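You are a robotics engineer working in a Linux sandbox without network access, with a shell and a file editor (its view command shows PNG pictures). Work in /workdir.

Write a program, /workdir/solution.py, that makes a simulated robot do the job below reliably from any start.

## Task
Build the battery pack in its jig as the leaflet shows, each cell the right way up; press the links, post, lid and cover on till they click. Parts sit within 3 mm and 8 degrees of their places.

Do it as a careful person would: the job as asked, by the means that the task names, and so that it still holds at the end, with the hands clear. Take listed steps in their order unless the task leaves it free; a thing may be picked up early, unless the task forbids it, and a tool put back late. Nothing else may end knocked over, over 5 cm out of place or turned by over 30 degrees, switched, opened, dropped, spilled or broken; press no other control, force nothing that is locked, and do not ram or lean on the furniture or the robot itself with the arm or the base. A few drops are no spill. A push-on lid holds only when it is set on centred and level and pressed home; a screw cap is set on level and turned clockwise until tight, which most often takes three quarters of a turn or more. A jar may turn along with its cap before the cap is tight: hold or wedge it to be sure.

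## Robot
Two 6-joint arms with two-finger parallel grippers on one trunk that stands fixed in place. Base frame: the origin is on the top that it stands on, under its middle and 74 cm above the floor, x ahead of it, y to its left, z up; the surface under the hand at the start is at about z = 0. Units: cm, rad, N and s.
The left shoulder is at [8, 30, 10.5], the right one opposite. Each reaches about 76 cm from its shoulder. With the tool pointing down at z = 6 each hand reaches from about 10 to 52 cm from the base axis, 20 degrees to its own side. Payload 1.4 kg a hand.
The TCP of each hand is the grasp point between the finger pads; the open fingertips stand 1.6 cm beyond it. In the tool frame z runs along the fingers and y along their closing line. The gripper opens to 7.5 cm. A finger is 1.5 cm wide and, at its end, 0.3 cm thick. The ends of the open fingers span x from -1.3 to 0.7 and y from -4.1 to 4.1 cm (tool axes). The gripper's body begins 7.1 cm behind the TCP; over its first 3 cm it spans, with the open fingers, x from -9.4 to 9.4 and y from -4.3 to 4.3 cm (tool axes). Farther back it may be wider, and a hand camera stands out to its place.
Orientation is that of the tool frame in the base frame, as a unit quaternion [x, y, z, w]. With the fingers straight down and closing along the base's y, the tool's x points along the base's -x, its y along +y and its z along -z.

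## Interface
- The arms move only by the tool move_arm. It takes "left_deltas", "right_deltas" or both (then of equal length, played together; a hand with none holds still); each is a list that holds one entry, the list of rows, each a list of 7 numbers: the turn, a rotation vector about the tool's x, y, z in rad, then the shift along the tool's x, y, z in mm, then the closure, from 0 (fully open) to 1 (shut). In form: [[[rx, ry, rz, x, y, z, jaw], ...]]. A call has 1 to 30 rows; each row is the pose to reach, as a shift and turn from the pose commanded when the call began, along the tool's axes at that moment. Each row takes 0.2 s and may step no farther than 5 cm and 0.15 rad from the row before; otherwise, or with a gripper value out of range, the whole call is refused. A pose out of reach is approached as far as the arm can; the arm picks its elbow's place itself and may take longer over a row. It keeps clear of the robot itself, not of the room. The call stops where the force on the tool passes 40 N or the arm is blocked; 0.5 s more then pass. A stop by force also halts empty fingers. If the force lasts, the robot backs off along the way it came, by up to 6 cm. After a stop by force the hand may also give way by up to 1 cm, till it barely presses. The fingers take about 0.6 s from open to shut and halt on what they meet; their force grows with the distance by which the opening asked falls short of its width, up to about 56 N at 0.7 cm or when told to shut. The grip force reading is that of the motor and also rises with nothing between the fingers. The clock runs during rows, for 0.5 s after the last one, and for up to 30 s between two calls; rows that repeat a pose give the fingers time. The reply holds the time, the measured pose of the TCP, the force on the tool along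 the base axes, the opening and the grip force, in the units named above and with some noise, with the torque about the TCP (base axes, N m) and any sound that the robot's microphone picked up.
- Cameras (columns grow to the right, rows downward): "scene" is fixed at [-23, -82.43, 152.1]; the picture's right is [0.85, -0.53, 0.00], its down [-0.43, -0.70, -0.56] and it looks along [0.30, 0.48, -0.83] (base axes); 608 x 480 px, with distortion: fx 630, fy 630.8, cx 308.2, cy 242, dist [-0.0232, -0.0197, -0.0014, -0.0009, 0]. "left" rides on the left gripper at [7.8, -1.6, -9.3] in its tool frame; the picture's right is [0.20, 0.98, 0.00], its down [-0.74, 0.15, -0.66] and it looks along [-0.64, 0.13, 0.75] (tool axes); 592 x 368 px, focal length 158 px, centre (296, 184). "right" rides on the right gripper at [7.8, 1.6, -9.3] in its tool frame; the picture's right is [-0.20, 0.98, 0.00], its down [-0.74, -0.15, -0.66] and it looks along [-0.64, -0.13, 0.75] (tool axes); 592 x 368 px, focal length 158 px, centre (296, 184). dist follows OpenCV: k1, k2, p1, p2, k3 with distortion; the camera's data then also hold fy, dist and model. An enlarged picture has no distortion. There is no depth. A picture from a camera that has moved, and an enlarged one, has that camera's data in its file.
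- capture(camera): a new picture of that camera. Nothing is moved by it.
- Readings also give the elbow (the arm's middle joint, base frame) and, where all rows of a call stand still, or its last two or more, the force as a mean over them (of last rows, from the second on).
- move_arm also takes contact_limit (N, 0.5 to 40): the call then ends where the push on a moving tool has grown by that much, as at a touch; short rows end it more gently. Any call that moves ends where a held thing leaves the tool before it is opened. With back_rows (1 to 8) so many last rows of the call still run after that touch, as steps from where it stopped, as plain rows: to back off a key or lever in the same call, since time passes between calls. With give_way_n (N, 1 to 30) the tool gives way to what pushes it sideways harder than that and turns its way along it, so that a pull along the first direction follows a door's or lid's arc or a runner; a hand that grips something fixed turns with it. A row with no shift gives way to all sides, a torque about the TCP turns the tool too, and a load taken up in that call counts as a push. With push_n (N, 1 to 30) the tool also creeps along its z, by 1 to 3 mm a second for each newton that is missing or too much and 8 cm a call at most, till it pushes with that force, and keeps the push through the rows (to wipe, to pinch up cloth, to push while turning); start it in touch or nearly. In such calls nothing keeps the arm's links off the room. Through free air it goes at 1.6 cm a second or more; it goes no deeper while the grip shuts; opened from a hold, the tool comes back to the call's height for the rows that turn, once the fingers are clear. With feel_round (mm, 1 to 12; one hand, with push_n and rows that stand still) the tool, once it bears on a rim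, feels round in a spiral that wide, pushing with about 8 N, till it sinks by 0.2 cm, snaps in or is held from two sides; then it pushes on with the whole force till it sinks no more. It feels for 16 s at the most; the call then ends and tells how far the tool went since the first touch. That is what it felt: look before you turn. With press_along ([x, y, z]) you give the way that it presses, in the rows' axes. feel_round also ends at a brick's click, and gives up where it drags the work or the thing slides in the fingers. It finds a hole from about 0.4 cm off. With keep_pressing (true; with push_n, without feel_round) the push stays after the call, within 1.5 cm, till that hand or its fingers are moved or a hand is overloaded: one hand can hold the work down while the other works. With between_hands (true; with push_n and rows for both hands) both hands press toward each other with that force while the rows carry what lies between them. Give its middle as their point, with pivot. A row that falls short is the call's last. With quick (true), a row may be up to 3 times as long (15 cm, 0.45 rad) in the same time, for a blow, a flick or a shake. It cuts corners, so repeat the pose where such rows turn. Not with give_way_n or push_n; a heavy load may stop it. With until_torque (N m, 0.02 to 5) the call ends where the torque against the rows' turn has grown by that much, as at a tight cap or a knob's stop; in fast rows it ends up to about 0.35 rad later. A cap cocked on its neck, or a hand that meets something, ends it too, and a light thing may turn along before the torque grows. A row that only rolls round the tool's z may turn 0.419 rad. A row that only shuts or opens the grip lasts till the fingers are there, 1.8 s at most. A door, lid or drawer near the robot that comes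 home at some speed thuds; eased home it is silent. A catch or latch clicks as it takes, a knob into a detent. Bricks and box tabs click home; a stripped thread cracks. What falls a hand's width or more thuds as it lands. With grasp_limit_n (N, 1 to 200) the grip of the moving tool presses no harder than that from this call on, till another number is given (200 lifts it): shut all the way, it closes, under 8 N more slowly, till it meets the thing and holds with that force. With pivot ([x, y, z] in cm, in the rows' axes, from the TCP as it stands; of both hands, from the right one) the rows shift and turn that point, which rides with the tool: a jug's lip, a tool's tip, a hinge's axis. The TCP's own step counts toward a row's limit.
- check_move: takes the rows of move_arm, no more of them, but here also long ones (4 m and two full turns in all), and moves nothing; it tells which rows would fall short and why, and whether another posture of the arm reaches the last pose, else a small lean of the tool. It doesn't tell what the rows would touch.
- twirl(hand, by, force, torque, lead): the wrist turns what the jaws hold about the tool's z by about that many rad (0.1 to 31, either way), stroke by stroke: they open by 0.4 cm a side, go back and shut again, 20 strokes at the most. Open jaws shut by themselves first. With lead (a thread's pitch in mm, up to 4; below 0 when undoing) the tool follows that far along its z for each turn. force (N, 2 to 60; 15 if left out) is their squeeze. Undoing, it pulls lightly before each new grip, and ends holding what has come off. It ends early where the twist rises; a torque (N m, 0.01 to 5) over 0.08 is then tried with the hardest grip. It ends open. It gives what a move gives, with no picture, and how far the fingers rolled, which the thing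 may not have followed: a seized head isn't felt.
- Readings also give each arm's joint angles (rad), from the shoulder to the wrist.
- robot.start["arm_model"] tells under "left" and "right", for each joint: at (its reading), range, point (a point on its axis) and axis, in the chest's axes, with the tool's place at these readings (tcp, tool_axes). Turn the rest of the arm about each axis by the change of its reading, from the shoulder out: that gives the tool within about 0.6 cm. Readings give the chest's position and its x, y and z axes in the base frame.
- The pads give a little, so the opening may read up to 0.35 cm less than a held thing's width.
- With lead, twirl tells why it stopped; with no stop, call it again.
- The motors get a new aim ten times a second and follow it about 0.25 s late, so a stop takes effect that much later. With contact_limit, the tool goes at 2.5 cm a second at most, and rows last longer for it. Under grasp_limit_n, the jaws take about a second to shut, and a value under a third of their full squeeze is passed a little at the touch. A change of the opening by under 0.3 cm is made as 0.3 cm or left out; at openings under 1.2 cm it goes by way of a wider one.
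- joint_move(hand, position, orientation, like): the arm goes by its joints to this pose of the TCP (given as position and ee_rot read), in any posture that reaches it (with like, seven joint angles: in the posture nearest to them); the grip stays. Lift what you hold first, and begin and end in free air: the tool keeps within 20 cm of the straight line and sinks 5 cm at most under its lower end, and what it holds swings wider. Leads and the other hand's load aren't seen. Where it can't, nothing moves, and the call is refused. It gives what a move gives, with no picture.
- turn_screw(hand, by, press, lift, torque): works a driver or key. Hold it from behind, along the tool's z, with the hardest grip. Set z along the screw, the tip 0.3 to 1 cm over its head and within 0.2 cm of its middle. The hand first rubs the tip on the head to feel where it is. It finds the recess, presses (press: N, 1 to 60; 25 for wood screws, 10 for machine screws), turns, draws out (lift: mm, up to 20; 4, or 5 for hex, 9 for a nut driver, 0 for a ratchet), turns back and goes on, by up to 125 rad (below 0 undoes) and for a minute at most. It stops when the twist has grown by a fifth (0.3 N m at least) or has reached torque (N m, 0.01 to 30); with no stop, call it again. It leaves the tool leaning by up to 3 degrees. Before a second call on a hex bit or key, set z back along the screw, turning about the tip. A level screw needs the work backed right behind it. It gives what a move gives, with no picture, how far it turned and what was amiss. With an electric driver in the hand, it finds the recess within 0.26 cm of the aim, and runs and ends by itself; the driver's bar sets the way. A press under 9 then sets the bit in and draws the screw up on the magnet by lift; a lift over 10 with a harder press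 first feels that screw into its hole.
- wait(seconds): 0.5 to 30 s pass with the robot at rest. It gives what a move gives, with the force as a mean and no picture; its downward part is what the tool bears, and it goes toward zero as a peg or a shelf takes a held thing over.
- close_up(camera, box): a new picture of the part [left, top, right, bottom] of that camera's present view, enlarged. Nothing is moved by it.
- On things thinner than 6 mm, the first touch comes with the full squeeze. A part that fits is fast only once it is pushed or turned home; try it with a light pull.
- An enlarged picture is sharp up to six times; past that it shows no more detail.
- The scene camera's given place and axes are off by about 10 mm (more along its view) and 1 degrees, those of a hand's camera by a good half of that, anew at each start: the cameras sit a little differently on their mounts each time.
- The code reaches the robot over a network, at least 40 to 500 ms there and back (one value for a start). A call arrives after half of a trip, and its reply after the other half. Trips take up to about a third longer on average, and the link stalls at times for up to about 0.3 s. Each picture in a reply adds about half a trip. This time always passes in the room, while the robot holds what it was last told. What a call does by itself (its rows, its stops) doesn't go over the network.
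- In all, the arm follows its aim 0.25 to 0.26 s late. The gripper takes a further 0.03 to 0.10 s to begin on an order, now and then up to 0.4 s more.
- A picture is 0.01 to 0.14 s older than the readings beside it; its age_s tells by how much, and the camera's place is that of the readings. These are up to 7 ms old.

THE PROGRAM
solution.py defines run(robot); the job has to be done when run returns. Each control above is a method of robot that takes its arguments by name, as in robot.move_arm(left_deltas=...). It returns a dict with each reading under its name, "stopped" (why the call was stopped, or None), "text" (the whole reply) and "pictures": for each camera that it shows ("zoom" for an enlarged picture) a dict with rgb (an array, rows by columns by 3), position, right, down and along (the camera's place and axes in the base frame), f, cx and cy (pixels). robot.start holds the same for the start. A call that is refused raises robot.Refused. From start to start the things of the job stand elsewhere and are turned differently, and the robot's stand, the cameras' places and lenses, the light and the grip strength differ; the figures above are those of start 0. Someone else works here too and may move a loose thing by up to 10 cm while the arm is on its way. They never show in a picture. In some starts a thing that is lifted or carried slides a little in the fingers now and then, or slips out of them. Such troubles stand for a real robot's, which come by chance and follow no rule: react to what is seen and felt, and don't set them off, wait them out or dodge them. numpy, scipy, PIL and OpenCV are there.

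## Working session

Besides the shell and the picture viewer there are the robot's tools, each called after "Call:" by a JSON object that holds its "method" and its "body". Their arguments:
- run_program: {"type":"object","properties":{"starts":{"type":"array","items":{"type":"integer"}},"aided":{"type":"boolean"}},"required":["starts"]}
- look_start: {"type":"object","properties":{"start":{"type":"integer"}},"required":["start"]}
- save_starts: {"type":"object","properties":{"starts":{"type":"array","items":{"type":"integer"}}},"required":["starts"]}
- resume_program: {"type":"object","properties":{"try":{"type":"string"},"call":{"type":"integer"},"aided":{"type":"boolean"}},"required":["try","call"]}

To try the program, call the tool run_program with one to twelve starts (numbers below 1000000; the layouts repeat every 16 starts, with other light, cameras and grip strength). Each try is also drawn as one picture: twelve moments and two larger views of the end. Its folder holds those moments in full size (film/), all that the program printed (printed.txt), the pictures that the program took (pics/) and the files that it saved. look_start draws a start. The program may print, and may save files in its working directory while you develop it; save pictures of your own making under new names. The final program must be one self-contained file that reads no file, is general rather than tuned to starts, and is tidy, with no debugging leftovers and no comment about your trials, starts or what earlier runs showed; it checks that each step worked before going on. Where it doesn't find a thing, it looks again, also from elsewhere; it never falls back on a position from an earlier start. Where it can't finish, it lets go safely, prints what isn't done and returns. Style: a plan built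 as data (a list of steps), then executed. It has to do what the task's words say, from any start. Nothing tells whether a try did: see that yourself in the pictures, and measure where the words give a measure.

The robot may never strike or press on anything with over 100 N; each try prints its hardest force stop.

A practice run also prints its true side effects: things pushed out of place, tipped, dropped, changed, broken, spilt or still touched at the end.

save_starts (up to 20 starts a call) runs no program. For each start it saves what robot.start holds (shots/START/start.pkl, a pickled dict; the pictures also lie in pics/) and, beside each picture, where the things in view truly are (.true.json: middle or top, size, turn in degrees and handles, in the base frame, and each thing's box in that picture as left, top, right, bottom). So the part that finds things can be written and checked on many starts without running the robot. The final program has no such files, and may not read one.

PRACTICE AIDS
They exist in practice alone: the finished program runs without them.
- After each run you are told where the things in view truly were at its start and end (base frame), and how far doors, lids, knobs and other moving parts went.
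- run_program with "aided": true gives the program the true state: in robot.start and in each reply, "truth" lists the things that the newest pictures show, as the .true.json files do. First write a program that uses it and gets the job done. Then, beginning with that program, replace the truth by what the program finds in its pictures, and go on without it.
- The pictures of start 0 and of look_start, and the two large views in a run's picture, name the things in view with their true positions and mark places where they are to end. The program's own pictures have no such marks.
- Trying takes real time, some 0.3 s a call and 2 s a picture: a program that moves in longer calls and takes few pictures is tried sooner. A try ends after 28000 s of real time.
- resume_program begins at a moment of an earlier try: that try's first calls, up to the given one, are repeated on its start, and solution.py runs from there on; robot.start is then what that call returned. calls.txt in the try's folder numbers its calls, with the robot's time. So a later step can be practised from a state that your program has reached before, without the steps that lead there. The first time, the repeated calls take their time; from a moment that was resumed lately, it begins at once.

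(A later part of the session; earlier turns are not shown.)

```bash
cd /workdir && wc -l src/*.py && cat src/a_geometry.py src/b_shapes.py src/c_parts.py
```

```text
  153 src/a_geometry.py
  137 src/b_shapes.py
  168 src/c_parts.py
  187 src/d_vision.py
  230 src/e_arm.py
  252 src/f_sight.py
  107 src/g_ground.py
  200 src/h_planner.py
  296 src/i_skills.py
   34 src/j_plan.py
 1764 total
"""Builds the battery pack in its jig.

The hand cameras find the parts by colour and measure them by fitting edge
models. One Kalman filter holds the poses of the parts together with the errors
of both arms. A planner picks arm and grasp for each step of PLAN, with a stop on
the table where a part has to be turned or handed on. Units: cm, rad, N.
"""
import contextlib
import itertools
import math
from dataclasses import dataclass

import cv2
import numpy as np
from scipy.spatial.transform import Rotation

cv2.setNumThreads(1)
PI = math.pi
X, Y, Z = range(3)
EYE = np.eye(4)


class Trouble(Exception):
    """A move did not go as it should."""


class Hopeless(Exception):
    """The job cannot be finished."""


# ---------------------------------------------------------------- geometry

def spin(axis, angle):
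    """Turns about X, Y or Z as 4x4 poses, for one angle or an array of them."""
    angle = np.asarray(angle, float)
    pose = np.tile(EYE, angle.shape + (1, 1))
    i, j = (axis + 1) % 3, (axis + 2) % 3
    pose[..., i, i] = pose[..., j, j] = np.cos(angle)
    pose[..., j, i] = np.sin(angle)
    pose[..., i, j] = -pose[..., j, i]
    return pose


def shift(x=0.0, y=0.0, z=0.0):
    offset = np.stack(np.broadcast_arrays(x, y, z), -1)
    pose = np.tile(EYE, offset.shape[:-1] + (1, 1))
    pose[..., :3, 3] = offset
    return pose


def inverse(pose):
    return np.linalg.inv(pose)


def nudge(step):
    """The pose for a rotation vector and a shift, given as six numbers."""
    step = np.array(step, float)
    pose = shift(*np.moveaxis(step[..., 3:], -1, 0))
    turns = Rotation.from_rotvec(step[..., :3].reshape(-1, 3)).as_matrix()
    pose[..., :3, :3] = turns.reshape(pose[..., :3, :3].shape)
    return pose


def offset(first, second):
    """The six numbers that nudge one pose into another, in the axes of the first."""
    step = inverse(first) @ second
    turns = Rotation.from_matrix(step[..., :3, :3].reshape(-1, 3, 3)).as_rotvec()
    return np.concatenate([turns.reshape(step[..., :3, 3].shape), step[..., :3, 3]], -1)


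def carry(pose, points):
    return points @ np.swapaxes(pose[..., :3, :3], -1, -2) + pose[..., None, :3, 3]


def length(vectors):
    return np.linalg.norm(vectors, axis=-1)


def unit(vectors):
    return vectors / np.maximum(length(vectors), 1e-12)[..., None]


def squared(pose):
    """The same pose with exactly orthogonal axes."""
    return nudge(offset(EYE, pose))


def grid(*axes):
    return np.stack(np.meshgrid(*axes, indexing="ij"), -1).reshape(-1, len(axes))


# ---------------------------------------------------------------- kinematics

SIDES = {"left": 1, "right": -1}
DOWN = spin(Y, PI)
UPPER_ARM, FOREARM, WRIST, CRANK = 26.4, 25.22, 7.4, 0.2402
TCP = shift(4.4, 0, 16.63)
LOWEST = np.array([-1.75, -1.2, 0.45, -1.536, -1.536, -2.059])
HIGHEST = np.array([1.75, 2.0, 2.9, 1.536, 1.536, 2.059])
FULL_GAP = 7.5


def shoulder(side):
    return shift(6, 30 * SIDES[side], 10.5)


def camera_mount(side):
    sign = SIDES[side]
    return shift(7.78, -1.61 * sign, -9.28) @ spin(Z, PI / 2 - 0.2043 * sign) @ spin(X, -0.7163)


def links(side, joints):
    """Poses of the elbow, the wrist's two joints and the tool."""
    q = np.moveaxis(joints, -1, 0)
    elbow = shoulder(side) @ spin(Z, q[0]) @ shift(2) @ spin(Y, q[1] - PI / 2) @ shift(UPPER_ARM)
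    pitch = elbow @ spin(Y, q[2] - CRANK) @ shift(FOREARM)
    wrist = pitch @ spin(Y, q[3] + CRANK) @ shift(WRIST)
    tool = wrist @ spin(Y, -PI / 2) @ spin(X, q[4]) @ spin(Z, q[5]) @ DOWN @ TCP
    return elbow, pitch, wrist, tool


def forward(side, joints):
    return links(side, joints)[-1]


def backward(side, tool):
    """Joint angles for tool poses; out of reach, the elbow comes out below its range."""
    wrist = inverse(shoulder(side)) @ tool @ inverse(TCP)
    heading = np.arctan2(wrist[..., 1, 3], wrist[..., 0, 3])
    wrist = spin(Z, -heading) @ wrist
    along = wrist[..., :3, 2]
    slope = np.arctan2(along[..., 0], -along[..., 2]) - PI / 2
    out = wrist[..., 0, 3] - 2 - WRIST * np.cos(slope)
    up = wrist[..., 2, 3] - WRIST * np.sin(slope)
    span = np.clip(np.hypot(out, up), 3, UPPER_ARM + FOREARM - 1e-6)
    aim = np.arctan2(up, out)
    upper = aim + np.arccos((span ** 2 + UPPER_ARM ** 2 - FOREARM ** 2) / (2 * span * UPPER_ARM))
    lower = aim - np.arccos((span ** 2 + FOREARM ** 2 - UPPER_ARM ** 2) / (2 * span * FOREARM))
    swing = np.arcsin(np.clip(along[..., 1], -1, 1))
    rest = spin(X, -swing) @ spin(Y, slope + PI / 2) @ wrist @ DOWN
    roll = np.arctan2(rest[..., 1, 0], rest[..., 0, 0])
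    return np.stack([heading, PI / 2 - upper, CRANK + upper - lower, lower - slope - CRANK, swing, roll], -1)


def joint_room(joints):
    """How far the nearest joint is from the end of its range."""
    return np.minimum(joints - LOWEST, HIGHEST - joints).min(-1)


def over_table(side, heading, radius, height, roll=0.0, tilt=0.0):
    """A tool pose given round the arm's own axis; headings count toward the robot's middle."""
    foot = shift(*shoulder(side)[:2, 3]) @ spin(Z, -SIDES[side] * heading)
    return foot @ shift(radius, 0, height) @ spin(Y, -tilt) @ spin(Z, -SIDES[side] * roll) @ DOWN


# ---------------------------------------------------------------- shapes

def slab(size_x, size_y, radius, levels, x=0.0, y=0.0):
    """Outlines of a rounded box, one for each level (height, inset)."""
    arc = (np.arange(4)[:, None] + np.linspace(0, 1, 5)).ravel() * PI / 2
    corners = np.repeat([[1, 1], [-1, 1], [-1, -1], [1, -1]], 5, 0) * [size_x / 2 - radius, size_y / 2 - radius]
    return np.array([np.c_[corners + [x, y] + (radius - inset) * np.c_[np.cos(arc), np.sin(arc)], np.full(20, z)]
                     for z, inset in levels])


def rod(radius, levels, x=0.0, y=0.0, sides=32):
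    arc = (np.arange(sides) + 0.5) * 2 * PI / sides
    ring = np.c_[np.cos(arc), np.sin(arc)] * 1.003
    return np.array([np.c_[[x, y] + (radius - inset) * ring, np.full(sides, z)] for z, inset in levels])


def block(*levels):
    """Rectangular outlines, one for each level (x0, x1, y0, y1, height)."""
    return np.array([[[x1, y1, z], [x0, y1, z], [x0, y0, z], [x1, y0, z]] for x0, x1, y0, y1, z in levels], float)


def box(x0, x1, y0, y1, *heights):
    return block(*[(x0, x1, y0, y1, z) for z in heights])


def plain(*heights):
    return [(z, 0.0) for z in heights]


def facing(outline):
    centred = outline - outline.mean(0)
    return unit(np.cross(centred, np.roll(centred, -1, 0)).sum(0))


@dataclass
class Solid:
    """A convex body through a stack of outlines; without foot or top, that outline draws no edge."""
    paint: str
    outlines: np.ndarray
    creases: bool = False
    foot: bool = True
    top: bool = True

    def __post_init__(self):
        here, ahead = self.outlines, np.roll(self.outlines, -1, 1)
        self.walls = unit(np.cross(ahead[:-1] - here[:-1] + ahead[1:] - here[1:], here[1:] - here[:-1]))
        self.up = facing(here[0])
        self.normals = np.r_[self.walls.reshape(-1, 3), [-self.up, self.up]]
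        self.depths = (self.normals * np.r_[here[:-1].reshape(-1, 3), here[[0, -1], 0]]).sum(1)
        self.corners = here.reshape(-1, 3)

    def edges(self):
        """Rows of start, end, the normals on both sides, and whether it shows as a crease."""
        here, ahead = self.outlines, np.roll(self.outlines, -1, 1)
        cap = np.tile(self.up, (1, here.shape[1], 1))
        faces = np.concatenate([-cap, self.walls, cap])
        level = np.dstack([here, ahead, faces[:-1], faces[1:]])[1 - self.foot:len(here) - 1 + self.top]
        rising = np.dstack([here[:-1], here[1:], np.roll(self.walls, 1, 1), self.walls])
        rows = np.concatenate([level, rising]).reshape(-1, 12)
        return np.c_[rows, ((rows[:, 6:9] * rows[:, 9:]).sum(1) < 0.87) & self.creases]

    def triangles(self):
        here, ahead = self.outlines, np.roll(self.outlines, -1, 1)
        hubs = np.broadcast_to(here.mean(1, keepdims=True), here.shape)
        sets = [(here[:-1], ahead[:-1], ahead[1:]), (here[:-1], ahead[1:], here[1:]),
                (hubs[0], ahead[0], here[0]), (hubs[-1], here[-1], ahead[-1])]
        return np.concatenate([np.stack(corners, -2).reshape(-1, 3, 3) for corners in sets])

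    def contains(self, points, margin=0.0):
        return (points @ self.normals.T < self.depths + margin).all(-1)

    def hides(self, points, eye, margin):
        room = self.depths + margin - points @ self.normals.T
        rate = (eye - points) @ self.normals.T
        with np.errstate(all="ignore"):
            reach = room / rate
        enter, leave = np.where(rate < 0, reach, -1).max(1), np.where(rate > 0, reach, 1).min(1)
        return (enter < leave) & (leave * length(eye - points) > 0.03)


@dataclass
class Mark:
    """A flat convex patch: a label, or the mouth of a hole."""
    paint: str
    outline: np.ndarray

    def __post_init__(self):
        self.outline = self.outline.reshape(-1, 3)
        self.up = facing(self.outline)

    def edges(self):
        ups = np.tile(self.up, (len(self.outline), 2))
        return np.c_[self.outline, np.roll(self.outline, -1, 0), ups, np.ones(len(ups))]

    def covers(self, points):
        inward = np.cross(self.up, np.roll(self.outline, -1, 0) - self.outline)
        inside = (points @ inward.T > (inward * self.outline).sum(1)).all(1)
        return inside & (np.abs((points - self.outline[0]) @ self.up) < 0.1)


def scatter(triangles, count):
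    """Evenly spread points on triangles, with their normals, triangle numbers and area each."""
    across = np.cross(triangles[:, 1] - triangles[:, 0], triangles[:, 2] - triangles[:, 0])
    total = np.cumsum(length(across) / 2)
    index = np.searchsorted(total, (np.arange(count) + 0.5) / count * total[-1])
    u, v = np.sqrt(np.arange(count) * 0.7548777 % 1), np.arange(count) * 0.5698403 % 1
    points = np.einsum("kn,nkj->nj", [1 - u, u * (1 - v), u * v], triangles[index])
    return points, unit(across)[index], index, total[-1] / count


class Shape:
    """What a thing looks like: its edges, and spots of paint all over its surface."""

    def __init__(self, *pieces):
        self.solids = [piece for piece in pieces if isinstance(piece, Solid)]
        self.edges = np.concatenate([piece.edges() for piece in pieces])
        self.corners = np.concatenate([solid.corners for solid in self.solids])
        self.middle = (self.corners.min(0) + self.corners.max(0)) / 2
        self.radius = length(self.corners - self.middle).max()
        triangles = [solid.triangles() for solid in self.solids]
        spots, normals, index, self.spot_area = scatter(np.concatenate(triangles), int(300 + 130 * self.radius))
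        paints = np.repeat([solid.paint for solid in self.solids], [len(t) for t in triangles]).astype(object)[index]
        for piece in pieces:
            if isinstance(piece, Mark):
                paints[piece.covers(spots)] = piece.paint
        shown = ~np.any([solid.contains(spots + 0.02 * normals) for solid in self.solids], 0) & (paints != "any")
        self.spots, self.normals, self.paints = spots[shown], normals[shown], paints[shown]

    def hides(self, points, eye, margin=-0.015):
        """Which points this shape hides from the eye, all in its own axes."""
        near = length(np.cross(unit(points - eye), self.middle - eye)) < self.radius + 1
        hidden = np.zeros(len(points), bool)
        if near.any():
            hidden[near] = np.any([solid.hides(points[near], eye, margin) for solid in self.solids], 0)
        return hidden


# ---------------------------------------------------------------- the parts

HOLES = [((column - 2) * 2.7, row * 1.3) for column in range(5) for row in (1, -1)]
LINK_FINS = [(-1.35, 1.3), (-1.35, -1.3), (4.05, 1.3), (4.05, -1.3)]
POST_FIN, SENSOR_HOLE = (-5.4, 0.0), (1.35, 0.0)
POCKETS = [(4.2 * column, y) for column in range(-2, 3) for y in (-2.7, 2.7)]


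def base_shape():
    fin = block((-0.125, 0.125, -0.5, 0.5, 3.0), (-0.125, 0.125, -0.5, 0.5, 5.2), (-0.075, 0.075, -0.45, 0.45, 5.4))
    fins = [shift(*at) for at in LINK_FINS] + [shift(*POST_FIN) @ spin(Z, PI / 2)]
    labels = [spin(Z, turn) @ shift(2.484 * k, -2.8) @ spin(X, PI / 2) for k in range(-2, 3) for turn in (0, PI)]
    return Shape(Solid("teal", slab(13.9, 5.6, 0.92, plain(0.16, 2.47)), creases=True),
                 Solid("teal", slab(13.5, 5.2, 0.7, plain(2.47, 3.0)), creases=True, foot=False),
                 Solid("yellow", box(-7.7, -6.85, -0.7, 0.7, 0.2, 2.0), creases=True),
                 *[Solid("teal", carry(pose, fin), foot=False) for pose in fins],
                 *[Mark("teal", rod(1.162, plain(2.96), *at)) for at in HOLES],
                 Mark("teal", rod(0.442, plain(2.96), *SENSOR_HOLE)),
                 *[Mark("any", carry(pose, box(-1, 1, 1.28, 2.07, 0))) for pose in labels])


def jig_shape():
    def rail(paint, turn, start, end, inner):
        levels = [(start, end, inner + cut, inner + 0.81, z) for cut, z in ((0, 0.2), (0, 1.0), (0.2, 1.2))]
        return Solid(paint, carry(spin(Z, turn), block(*levels)), creases=True)
    return Shape(Solid("steel", slab(19.55, 8.77, 0.48, plain(0.03, 0.16))),
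                 rail("steel", 0, -6, 6, 2.855), rail("steel", PI, -6, 6, 2.855), rail("steel", -PI / 2, -2.8, 2.8, 7),
                 rail("yellow", PI / 2, 0.8, 2.8, 7), rail("yellow", PI / 2, -2.8, -0.8, 7),
                 *[Solid("any", rod(0.48, plain(0.3, 0.6), x, y, sides=6)) for x in (-8.9, 8.9) for y in (-3.41, 3.41)])


def rack_shape():
    return Shape(Solid("wood", slab(20.8, 9.2, 0.42, plain(0, 1.25)), creases=True),
                 *[Solid("any", box(x - 0.8, x + 0.8, -0.88, 0.88, 0, 0.15)) for x in (-11.2, 11.2)],
                 *[Mark("any", rod(1.195, plain(1.25), *at)) for at in POCKETS])


def stand_shape():
    return Shape(Solid("wood", slab(3.22, 3.22, 0.42, plain(0, 1.45)), creases=True),
                 Solid("metal", box(-3.2, 3.2, -0.88, 0.88, 0, 0.12)), Mark("any", rod(0.477, plain(1.45))),
                 *[Solid("any", rod(0.47, plain(0.22, 0.55), x, sides=6)) for x in (-2.5, 2.5)])


def sensor_shape():
    return Shape(Solid("metal", rod(0.4, [(0, 0.08), (0.08, 0), (2.9, 0)]), creases=True),
                 Solid("white", rod(0.4, [(2.9, 0), (4.12, 0), (4.2, 0.08)]), foot=False))


def cell_shape():
    return Shape(Solid("green", rod(1.1, [(0, 0.05), (0.05, 0), (3.38, 0)]), top=False),
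                 Solid("red", rod(1.102, plain(3.38, 4.1)), creases=True),
                 Solid("green", rod(1.1, [(4.1, 0), (4.25, 0), (4.3, 0.05)]), foot=False),
                 Mark("red", rod(0.96, plain(4.3))), Mark("metal", rod(0.455, plain(4.33))),
                 Mark("metal", rod(0.9, plain(0))[:, ::-1]))


def link_shape():
    return Shape(Solid("orange", slab(4.4, 1.6, 0.5, [(0, 0), (0.9, 0), (0.94, 0.04)])),
                 Mark("any", box(-0.156, 0.156, -0.537, 0.537, 0.94)),
                 *[Mark("metal", box(x - 0.796, x + 0.796, -0.398, 0.398, 0.98)) for x in (-1.2, 1.2)])


def post_shape():
    return Shape(Solid("black", slab(2.0, 2.6, 0.35, [(0.95, 0), (4.44, 0), (4.6, 0.16)]), foot=False),
                 Solid("black", box(-1, 1, -1.3, 1.3, 0, 0.95)),
                 Solid("black", slab(1.6, 0.95, 0.15, plain(0, 0.95), y=1.725)),
                 Solid("red", slab(1.6, 0.95, 0.15, plain(0, 0.95), y=-1.725)))


def lid_shape():
    return Shape(Solid("teal", slab(14.1, 5.75, 0.93, [(0, 0), (3.45, 0), (3.6, 0.15)])),
                 Mark("hole", box(-6.46, -4.38, -1.32, 1.32, 3.6)))


def cover_shape():
    return Shape(Solid("yellow", slab(2.53, 3.13, 0.53, [(0, 0), (2.08, 0), (2.2, 0.12)])))


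def finger_solids(gap, root=-4.0):
    """Both fingers at this opening, in the tool's axes, from the tips back to the given z."""
    tip, waist = np.array([-0.58, 0.65, 0, 0.285, 1.6]), np.array([-2.85, 0.7, 0.06, 0.73, -1.14])
    back = waist + np.array([0.9, -0.035, -0.067, -0.38, 1]) * (root - waist[4])
    solids = []
    for outlines, top in ((block(back, waist), False), (block(waist, tip), True)):
        outlines = outlines + [0, gap / 2, 0]
        solids += [Solid("black", side, foot=False, top=top) for side in (outlines, outlines[:, ::-1] * [1, -1, 1])]
    return solids


GRIPPER_BODY = Solid("black", box(-9.4, 0.9, -4.3, 4.3, -12.0, -6.9))


@dataclass
class Grasp:
    """Where the tool stands in a part's own axes, how wide the part is there, and how poor a hold it is."""
    pose: np.ndarray
    width: float
    cost: float


def grasps(width, turns, pads, leans, upside_down=False):
    """Grasps across the part's y, turned about its z, with the pads at (x, z, cost), leaning by some degrees."""
    flip = spin(Y, PI) if upside_down else EYE
    return [Grasp(spin(Z, turn) @ shift(x, 0, z) @ flip @ spin(Y, math.radians(lean)) @ DOWN @ shift(z=-1.0), width, cost)
            for turn in turns for x, z, cost in pads for lean in leans]


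def fan(degrees, step):
    return np.arange(-degrees, degrees + 1, step)


@dataclass(eq=False)
class Kind:
    """A sort of thing: the paints that give it away, the ways it rests on a table, the turns about its z that
    leave it the same, and the grasps that hold it. The first few rests (parks) will do for setting it down."""
    name: str
    shape: Shape
    clues: tuple = ()
    count: int = 1
    rests: tuple = (EYE,)
    twins: int = 1
    grasps: tuple = ()
    parks: int = 1

    def __post_init__(self):
        self.paint = self.shape.solids[0].paint
        self.twins = spin(Z, np.arange(self.twins) * 2 * PI / self.twins)
        rests = np.array(self.rests)
        corners = carry(rests, self.shape.corners)
        middles = carry(rests, self.shape.middle[None])[:, 0]
        self.rests = shift(-middles[:, X], -middles[:, Y], -corners[..., Z].min(1)) @ rests
        self.lies = np.concatenate([self.turned(rest) for rest in self.rests])
        fingers = {width: Shape(*finger_solids(width + 0.4)).spots for width in {grasp.width for grasp in self.grasps}}
        self.grasps = [grasp for grasp in self.grasps if not any(
            solid.contains(carry(grasp.pose, fingers[grasp.width]), 0.15).any() for solid in self.shape.solids)]

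    def turned(self, rest):
        """A rest at each heading that looks different, in steps of 30 degrees."""
        count = 12 // len(self.twins) if abs(rest[Z, Z]) > 0.5 else 12
        return spin(Z, np.arange(count) * PI / 6) @ rest


BOTH, ACROSS = (0, PI), (PI / 2, -PI / 2)
FLIPPED, ON_SIDES = spin(Y, PI), (spin(Y, PI / 2), spin(Y, -PI / 2))
JIG = Kind("jig", jig_shape(), ("steel",))
RACK = Kind("rack", rack_shape(), ("wood",), twins=2)
STAND = Kind("sensor stand", stand_shape(), ("wood",), twins=2)
BASE = Kind("base", base_shape(), ("teal",), grasps=grasps(
    5.6, BOTH, [(x, z, abs(x) / 4 + z - 2) for x in fan(4, 2) for z in (2.0, 2.3)], fan(30, 10)))
LID = Kind("lid", lid_shape(), ("teal",), grasps=grasps(
    5.75, BOTH, [(x, 2.2, abs(x) / 3) for x in fan(4, 2)], fan(30, 10)))
COVER = Kind("cover", cover_shape(), ("yellow",), twins=2, grasps=(
    grasps(3.13, [0], [(0, 1.3, 0)], fan(40, 10)) + grasps(2.53, [PI / 2], [(0, 1.3, 0)], fan(40, 10))))
LINK = Kind("link", link_shape(), ("orange", "wood"), count=4, twins=2, grasps=(
    grasps(1.6, [0], [(0, 1.0, 0), (0, 1.12, 0.8)], fan(40, 5))
    + grasps(4.4, [PI / 2], [(0, 1.0, 1.0), (0, 1.12, 1.8)], fan(40, 10))))
STEEP = np.array([40, 45, 50, 55, 60, 70, 80, 90, 100, 110, 120, 130])
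POST = Kind("post", post_shape(), ("black",), rests=(EYE, *ON_SIDES), parks=3, grasps=(
    grasps(2.6, BOTH, [(0, 3.3, 0)], fan(30, 10)) + grasps(2.0, ACROSS, [(0, 3.3, 0)], fan(30, 10))
    + [grasp for side in (1, -1) for grasp in grasps(2.6, BOTH, [(0.25 * side, 3.4, 0.2)], side * STEEP)
       + grasps(4.4, BOTH, [(0.25 * side, 0.5, 1.0)], side * STEEP[4:])]))
CELL = Kind("cell", cell_shape(), ("green", "red"), count=10, rests=(EYE, FLIPPED, ON_SIDES[0]), twins=12, parks=2, grasps=(
    grasps(2.2, [0], [(0, 3.7, 0)], fan(60, 6)) + grasps(2.2, [0], [(0, 0.6, 0)], fan(60, 6), upside_down=True)))
SENSOR = Kind("sensor", sensor_shape(), ("white",), rests=(EYE, ON_SIDES[0]), twins=12, grasps=(
    grasps(0.8, [0], [(0, 3.5, 0)], fan(30, 6))))
KINDS = (JIG, RACK, BASE, LID, STAND, COVER, LINK, POST, CELL, SENSOR)
```

```bash
cd /workdir && cat src/d_vision.py src/e_arm.py
```

```text
# ---------------------------------------------------------------- vision

# For each paint: its palest and deepest tint (log of red and of blue over green), the
# scatter of the tint, and the range of its log brightness against the table's.
PAINTS = {
    "teal": ((-0.55, -0.07), (-1.5, -0.12), 0.07, (-2.2, 0.5)),
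    "green": ((-0.45, -0.55), (-0.85, -0.8), 0.1, (-1.8, 0.5)),
    "wood": ((0.2, -0.33), (0.36, -0.7), 0.04, (-1.0, 0.7)),
    "yellow": ((0.18, -0.7), (0.27, -2.1), 0.045, (-1.3, 0.7)),
    "orange": ((0.4, -0.55), (0.68, -1.5), 0.06, (-1.2, 0.6)),
    "red": ((0.6, -0.08), (1.6, -0.25), 0.1, (-1.6, 0.4)),
    "steel": ((0.0, 0.02), (-0.04, 0.14), 0.04, (-0.9, 0.5)),
    "metal": ((0.0, 0.0), (-0.03, 0.1), 0.05, (-1.0, 1.2)),
    "white": ((0.0, 0.0), (0.05, -0.08), 0.04, (0.1, 1.2)),
    "black": ((0.0, 0.02), (-0.06, -0.03), 0.06, (-3.0, -0.2)),
    "hole": ((0.0, 0.0), (-0.6, -0.1), 0.15, (-4.0, -1.4)),
}
RANDOM = np.random.default_rng(0)


def disc(radius):
    return cv2.getStructuringElement(cv2.MORPH_ELLIPSE, (2 * int(radius) + 1,) * 2)


def tints(rgb):
    logs = np.log(cv2.GaussianBlur(rgb.astype(np.float32), (0, 0), 0.7) + 6)
    return np.dstack([logs[..., 0] - logs[..., 1], logs[..., 2] - logs[..., 1], logs.mean(2)])


def paint_distance(tint, pale, deep, spread, brightness):
    along = np.float32(deep) - np.float32(pale)
    away = tint[..., :2] - np.float32(pale)
    away -= np.clip(away @ along / (along @ along + 1e-9), 0, 1)[..., None] * along
    outside = tint[..., 2] - np.clip(tint[..., 2], *brightness)
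    return np.sqrt((away[..., 0] ** 2 + away[..., 1] ** 2) / spread ** 2 + (outside / 0.12) ** 2)


class Picture:
    """One picture of a hand camera; all poses given to it are in the camera's axes."""

    def __init__(self, data, balance, table):
        self.rgb, self.focal = data["rgb"], data["f"]
        self.centre = np.array([data["cx"], data["cy"]]) - 0.5
        self.size = np.array(self.rgb.shape[1::-1])
        self.smooth = cv2.GaussianBlur(self.rgb.astype(np.float32), (0, 0), 0.7)
        self.tint = tints(self.rgb) - np.float32(balance)
        self.off_table = paint_distance(self.tint, table * 0.85, table * 1.3, 0.04, (-1.4, 0.6))
        self.covered = np.zeros(self.rgb.shape[:2], bool)
        self.scores = {}

    def project(self, points):
        return self.focal * points[..., :2] / np.maximum(points[..., 2:], 0.5) + self.centre

    def rays(self, pixels):
        return np.c_[(pixels - self.centre) / self.focal, np.ones(len(pixels))]

    def inside(self, pixels, border=0):
        return ((pixels >= border) & (pixels <= self.size - 1 - border)).all(-1)

    def index(self, pixels):
        pixels = np.clip(np.rint(pixels), 0, self.size - 1).astype(int)
        return pixels[..., 1], pixels[..., 0]

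    def mask(self, placed, grow=0):
        """The pixels that groups of solids at their poses take up."""
        mask = np.zeros(self.rgb.shape[:2], np.uint8)
        for solids, pose in placed:
            for solid in solids:
                corners = carry(pose, solid.corners)
                if (corners[:, 2] > 1).any():
                    hull = cv2.convexHull(np.rint(self.project(corners)).astype(np.int32))
                    cv2.fillConvexPoly(mask, hull, 1)
                    cv2.polylines(mask, [hull], True, 1, 1 + 2 * int(grow))
        return mask > 0

    def score(self, paint):
        """From 1 where a pixel shows this paint to -1 where it does not."""
        if paint not in self.scores:
            distance = paint_distance(self.tint, *PAINTS[paint])
            self.scores[paint] = np.clip(np.minimum(3, self.off_table) - distance, -1, 1) * ~self.covered
        return self.scores[paint]

    def paint_match(self, shape, poses, chosen=slice(None)):
        """For each pose, the area in pixels that shows the right paint less the area that does not,
        and the whole area in view. A shape's rarer paints count more."""
        spots, paints = carry(poses, shape.spots[chosen]), shape.paints[chosen]
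        normals = shape.normals[chosen] @ np.swapaxes(poses[..., :3, :3], -1, -2)
        pixels = self.project(spots)
        rows, columns = self.index(pixels)
        area = np.maximum(-(spots * normals).sum(-1), 0) / np.maximum(spots[..., 2], 2) ** 3
        area *= shape.spot_area * self.focal ** 2 * (self.inside(pixels) & ~self.covered[rows, columns])
        match = whole = np.zeros(poses.shape[:-2])
        for paint in set(paints):
            some = paints == paint
            weight = area[..., some] * (1 if paint == shape.solids[0].paint else 2)
            match = match + (weight * self.score(paint)[rows[..., some], columns[..., some]]).sum(-1)
            whole = whole + weight.sum(-1)
        return match, whole

    def climb(self, shape, poses, steps, chosen=slice(None), tries=48, rounds=9):
        """Random search from each pose for the best match of paint; steps holds, for each, a matrix
        that turns unit noise into a likely nudge."""
        count = np.arange(len(poses))
        noise = np.zeros((len(poses), 6))
        scale = 30 / max(self.paint_match(shape, poses, chosen)[1].max(), 30)
        for size in np.geomspace(1.3, 0.06, rounds):
            trial = noise[:, None] + size * RANDOM.normal(size=(len(poses), tries, 6)) * (np.arange(tries) > 0)[:, None]
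            moved = poses[:, None] @ nudge(trial @ np.swapaxes(steps, 1, 2))
            match = self.paint_match(shape, moved, chosen)[0]
            best = (match * scale - 0.25 * (trial ** 2).sum(-1)).argmax(1)
            noise = trial[count, best]
        return moved[count, best], match[count, best]

    def blur(self, shape, pose, spread):
        """By how many pixels the shape's corners may be off, for this spread of its pose."""
        corners = shape.corners[::7]
        moved = self.project(carry(pose @ nudge(0.1 * np.linalg.cholesky(spread).T), corners))
        return 10 * np.sqrt((length(moved - self.project(carry(pose, corners))) ** 2).sum(0).mean())

    @staticmethod
    def unhidden(shape, pose, points, others, itself=True):
        seen = ~shape.hides(points, inverse(pose)[:3, 3]) if itself else np.ones(len(points), bool)
        for other, other_pose in others:
            back = inverse(other_pose)
            seen[seen] = ~other.hides(carry(back @ pose, points[seen]), back[:3, 3], 0.01)
        return seen

    def outline(self, shape, pose, others, spacing=4.0):
        """Points along the shape's visible edges, with the edges' directions."""
        edges = shape.edges
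        toward = inverse(pose)[:3, 3] - edges[:, :3]
        one, other = (toward * edges[:, 6:9]).sum(1) > 0, (toward * edges[:, 9:12]).sum(1) > 0
        edges = edges[(one != other) | (one & (edges[:, 12] > 0))]
        spans = length(self.project(carry(pose, edges[:, 3:6])) - self.project(carry(pose, edges[:, :3])))
        ends = np.r_[0, np.cumsum(np.minimum(spans, 1500))]
        marks = np.arange(spacing / 2, ends[-1], spacing)
        index = np.searchsorted(ends, marks) - 1
        along = edges[index, 3:6] - edges[index, :3]
        points = edges[index, :3] + ((marks - ends[index]) / np.diff(ends)[index])[:, None] * along
        pixels = self.project(carry(pose, points))
        keep = self.inside(pixels, 4) & ~self.covered[self.index(pixels)]
        keep[keep] = self.unhidden(shape, pose, points[keep], others)
        return points[keep], unit(along[keep])

    def nearest_edges(self, pixels, across, reach):
        """How far across each pixel the likeliest edge lies, and how clear it is (0 to 1)."""
        steps = np.arange(-reach - 1, reach + 1.01, 0.5)
        lines = pixels[:, None] + steps[:, None] * across[:, None]
        along = across[:, None, ::-1] * [-1, 1]
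        profile = sum(cv2.remap(self.smooth, np.float32(lines + k * along), None, cv2.INTER_LINEAR,
                                borderMode=cv2.BORDER_REPLICATE) for k in (-1.5, 0, 1.5)) / 3
        change = profile[:, 2:] - profile[:, :-2]
        grey = change.mean(2, keepdims=True)
        slope = np.sqrt(grey[..., 0] ** 2 + 2 * ((change - grey) ** 2).sum(2))
        before, here, after, steps = slope[:, :-2], slope[:, 1:-1], slope[:, 2:], steps[2:-2]
        merit = ((here >= before) & (here > after)) * np.minimum(here, 25) * np.exp(-(steps / reach) ** 2)
        best = np.arange(len(pixels)), merit.argmax(1)
        bend = np.minimum(before[best] - 2 * here[best] + after[best], -1e-6)
        clarity = np.clip((here[best] - 3) / 7, 0, 1) * (merit[best] > 0)
        return steps[best[1]] + np.clip(0.25 * (before[best] - after[best]) / bend, -0.5, 0.5), clarity

    def fit(self, shape, pose, expected, spread, others=()):
        """Draws the shape's edges onto the picture's, from a pose near by. Gives the pose, what the
        picture tells about it (an information matrix) and the share of the edges that were met."""
        prior = np.linalg.inv(spread)
        for turn, reach in enumerate((9, 7, 5, 4, 3, 2.5, 2, 2)):
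            if turn % 3 == 0:
                points, along = self.outline(shape, pose, others)
            if len(points) < 12:
                return pose, np.zeros((6, 6)), 0.0
            pixels = self.project(carry(pose, points))
            across = unit(self.project(carry(pose, points + 0.01 * along)) - pixels)[:, ::-1] * [1, -1]
            distance, clarity = self.nearest_edges(pixels, across, reach)
            targets, scale = pixels + across * distance[:, None], max(0.9, reach / 2.5)
            for _ in range(3):
                seen = carry(pose, points)
                miss = ((self.project(seen) - targets) * across).sum(1)
                pull = np.c_[across, -(across * seen[:, :2]).sum(1) / seen[:, 2]] * self.focal / seen[:, 2:]
                pull = pull @ pose[:3, :3]
                slopes = np.c_[np.cross(points, pull), pull]
                weights = 0.3 * clarity / (scale * (1 + (miss / scale) ** 2)) ** 2
                information = slopes.T @ (slopes * weights[:, None])
                push = slopes.T @ (weights * miss) + prior @ offset(expected, pose)
                pose = pose @ nudge(-np.linalg.solve(information + prior, push))
        return pose, information, float((clarity * (np.abs(miss) < 1.1)).mean())


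# ---------------------------------------------------------------- arms and things

# An arm's errors, as likely sizes: its foot's pose, joint offsets, play, the TCP, the camera's mount.
FOOT, OFFSETS, PLAY, TIP, MOUNT = slice(0, 6), slice(6, 12), slice(12, 18), slice(18, 21), slice(21, 27)
ARM_DOUBT = np.r_[[0.02] * 3, [0.7] * 3, [0.03] * 6, 0.0025, [0.0015] * 2, [0.003] * 3, 0.08, 0.02, 0.08,
                  [0.006] * 3, [0.55] * 3]
# How far each joint trails its command, and a stir in the plane that swells and dies away.
FRICTION = np.array([4, 13, 6.5, 3.5, 4, 5.5]) / 1000
STIR = np.sin(np.linspace(0.4, PI, 17)) * np.array([np.cos(1.15 * np.arange(17)), np.sin(1.15 * np.arange(17))])


class Arm:
    """One arm. Poses given to it are true poses; it turns them into the robot's own by its errors."""

    def __init__(self, robot, side):
        self.robot, self.side = robot, side
        self.errors, self.slots = np.zeros(len(ARM_DOUBT)), None
        self.closure, self.clicked, self.held, self.width = 0.0, False, None, 0.0
        self.balance = self.table = None
        self.note(robot.start)
        self.aim = self.joints_at_look = self.joints

    def note(self, reply):
        pose = shift(*reply[self.side + "_position"])
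        pose[:3, :3] = Rotation.from_quat(reply[self.side + "_ee_rot"]).as_matrix()
        self.joints = backward(self.side, pose)
        self.gap, self.push = reply[self.side + "_finger_gap"], reply[self.side + "_ft_force"][Z]

    def dropped(self):
        return self.held is not None and self.gap < 0.4

    def correct(self, step):
        self.errors += step

    def foot(self, errors):
        return shoulder(self.side) @ nudge(errors[..., FOOT]) @ inverse(shoulder(self.side))

    def axis(self):
        return (self.foot(self.errors) @ shoulder(self.side))[:2, 3]

    def place(self, joints=None, errors=None):
        """The true pose of the tool."""
        joints = self.joints if joints is None else joints
        errors = self.errors if errors is None else errors
        tool = forward(self.side, joints + errors[..., OFFSETS] + errors[..., PLAY])
        return self.foot(errors) @ tool @ shift(*errors[..., TIP].T)

    def mount(self, errors=None):
        return camera_mount(self.side) @ nudge((self.errors if errors is None else errors)[..., MOUNT])

    def eye(self, joints=None):
        return self.place(joints) @ self.mount()

    def joints_for(self, poses):
        own = inverse(self.foot(self.errors)) @ poses @ shift(*-self.errors[TIP])
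        return backward(self.side, own) - self.errors[OFFSETS] - self.errors[PLAY]

    def play(self, rows, **options):
        """Commands rows of joint angles; tells whether it got to the end without a touch."""
        for first in range(0, len(rows), 30):
            some = rows[first:first + 30]
            steps = offset(forward(self.side, self.aim), forward(self.side, some)) * [1, 1, 1, 10, 10, 10]
            deltas = [step + [self.closure] for step in steps.tolist()]
            reply = self.robot.move_arm(**{self.side + "_deltas": [deltas]}, **options)
            self.note(reply)
            self.clicked |= any(sound in reply["text"].partition("heard:")[2] for sound in ("click", "snap"))
            stopped = reply["stopped"] or ("the arm fell short" if " short" in reply["text"] else "")
            self.aim = self.joints if stopped else some[-1]
            if "as much as was asked" in stopped:
                return False
            if stopped or self.dropped():
                raise Trouble(stopped or f"the {self.held.kind.name} has left the fingers")
        return True

    def spaced(self, path, pace):
        """Rows along a path of joint angles (a function of 0 to 1), easing in and out."""
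        for count in itertools.count(2):
            share = np.linspace(0, 1, count)
            rows = path((share - 0.1 * np.sin(2 * PI * share))[:, None])
            poses = forward(self.side, rows)
            steps = offset(poses[:-1], poses[1:])
            if length(steps[:, :3]).max() < 0.11 and length(steps[:, 3:]).max() < pace:
                return rows[1:]

    def line(self, joints, pose, pace):
        start = self.place(joints)
        step = offset(start, pose)
        return self.spaced(lambda share: self.joints_for(start @ nudge(share * step)), pace)

    def lead(self, rows, free=True, **options):
        """Moves through rows with each joint's command ahead of it by its friction. In free air, what
        is left over at the end tells how far the arm stands off its command."""
        if np.abs(self.aim - self.joints).max() > 0.04:
            self.relax()
        ahead, commands = self.aim - self.joints, []
        for before, row in zip([self.joints, *rows], rows):
            ahead = np.clip(ahead + 5 * (row - before), -FRICTION, FRICTION)
            commands.append(row + ahead)
        arrived = self.play(np.array(commands), **options)
        if arrived and free:
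            self.aim = self.aim + 0.6 * (self.joints - rows[-1])
        return arrived

    def follow(self, stations):
        """Goes by the joints from station to station."""
        self.lead(np.concatenate([self.spaced(lambda share: start + share * (end - start), 3.6)
                                  for start, end in zip([self.joints, *stations], stations)]))

    def slide(self, pose, pace=1.0, **options):
        """Goes in a straight line; tells whether it got there."""
        return self.lead(self.line(self.joints, pose, pace), **options)

    def feel_down(self, pose):
        """Goes down to a pose, unless it touches something twice at the same height."""
        touched = np.inf
        while not self.slide(pose, contact_limit=9) and self.place()[Z, 3] - pose[Z, 3] > 0.4:
            if touched - self.place()[Z, 3] < 0.25:
                return False
            touched = self.place()[Z, 3]
        return True

    def reach(self, pose, within):
        for _ in range(4):
            if length(self.place()[:3, 3] - pose[:3, 3]) > within:
                self.slide(pose)

    def rise(self, height):
        self.slide(shift(z=height) @ self.place())

    def lean(self, pose, stir=0.0):
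        """Aims at a pose beyond what the tool touches, and stirs round it that far."""
        rows = self.line(self.aim, pose, 0.4)
        self.play(np.r_[rows, self.joints_for(shift(*stir * STIR) @ pose)] if stir else rows)

    def relax(self):
        start, end = self.aim, self.joints
        self.play(self.spaced(lambda share: start + share * (end - start), 1.0))

    def open_to(self, gap):
        closure = float(np.clip(1 - gap / FULL_GAP, 0, 1))
        if closure != self.closure:
            self.closure = closure
            self.play(self.aim[None])


class Thing:
    """A thing on the bench. Its pose is in its holder's axes (a hand, or the thing that it is built
    onto), or the table's; it is None while the thing has to be looked for."""

    def __init__(self, kind):
        self.kind, self.shape = kind, kind.shape
        self.pose = self.holder = self.slots = None

    @property
    def loose(self):
        return bool(self.kind.grasps) and self.holder is None

    def place(self):
        return self.pose if self.holder is None else self.holder.place() @ self.pose

    def middle(self):
        return carry(self.place(), self.shape.middle[None])[0]

    def correct(self, step):
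        if self.pose is not None:
            self.pose = self.pose @ nudge(step)


def doubt(pose, turns, shifts):
    """The spread of a pose in its own axes, for likely turns and shifts along the axes that it is given in."""
    back = np.kron(np.eye(2), pose[:3, :3].T) * np.r_[turns, shifts]
    return back @ back.T


class Belief:
    """A Kalman filter over the errors of the arms and the poses of the things."""

    def __init__(self, arms, things):
        self.members, size = [*arms, *things], 0
        for member in self.members:
            count = len(ARM_DOUBT) if member in arms else 6
            member.slots, size = np.arange(size, size + count), size + count
        self.spread = np.zeros((size, size))
        for arm in arms:
            self.restart(arm, np.diag(ARM_DOUBT ** 2))

    def restart(self, member, spread):
        self.spread[member.slots] = self.spread[:, member.slots] = 0
        self.loosen(member, spread)

    def loosen(self, member, spread):
        self.spread[np.ix_(member.slots, member.slots)] += spread

    def forget_play(self, arm):
        """The farther an arm has gone since its last look, the less is known about its play."""
        way = length(arm.joints - arm.joints_at_look)
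        kept = 0.85 * math.exp(-way / 0.4) if way > 1e-4 else 1.0
        slots, arm.joints_at_look = arm.slots[PLAY], arm.joints
        arm.errors[PLAY] *= kept
        self.spread[slots] *= kept
        self.spread[:, slots] *= kept
        self.spread[slots, slots] += (1 - kept ** 2) * ARM_DOUBT[PLAY] ** 2

    def expect(self, arm, thing):
        """The thing's pose for the arm's camera, how that hangs on the state, and its spread."""
        tiny, world = 1e-5, thing.place()
        seen = inverse(arm.eye()) @ world
        errors = arm.errors + tiny * np.eye(len(ARM_DOUBT))
        tools = arm.place() if thing.holder is arm else arm.place(errors=errors)
        slopes = np.zeros((6, len(self.spread)))
        slopes[:, arm.slots] = offset(seen, inverse(tools @ arm.mount(errors)) @ world).T / tiny
        member = thing
        while isinstance(member, Thing) and member.slots is not None:
            place = member.place()
            slopes[:, member.slots] = offset(world, place @ nudge(tiny * np.eye(6)) @ inverse(place) @ world).T / tiny
            member = member.holder
        radius, sight = thing.shape.radius, inverse(seen)[:3, 3] - thing.shape.middle
        spread = slopes @ self.spread @ slopes.T + np.diag([(0.001 + 0.01 / radius) ** 2] * 3 + [1e-4] * 3)
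        spread[3:, 3:] += np.outer(sight, sight) * (0.0005 + 0.008 / radius) ** 2
        return seen, slopes, spread

    def learn(self, slopes, spread, step, information):
        prior = np.linalg.inv(spread)
        gain = self.spread @ slopes.T @ prior
        self.spread -= gain @ (spread - np.linalg.inv(prior + information)) @ gain.T
        self.spread = (self.spread + self.spread.T) / 2
        for member in self.members:
            member.correct(gain[member.slots] @ step)
```

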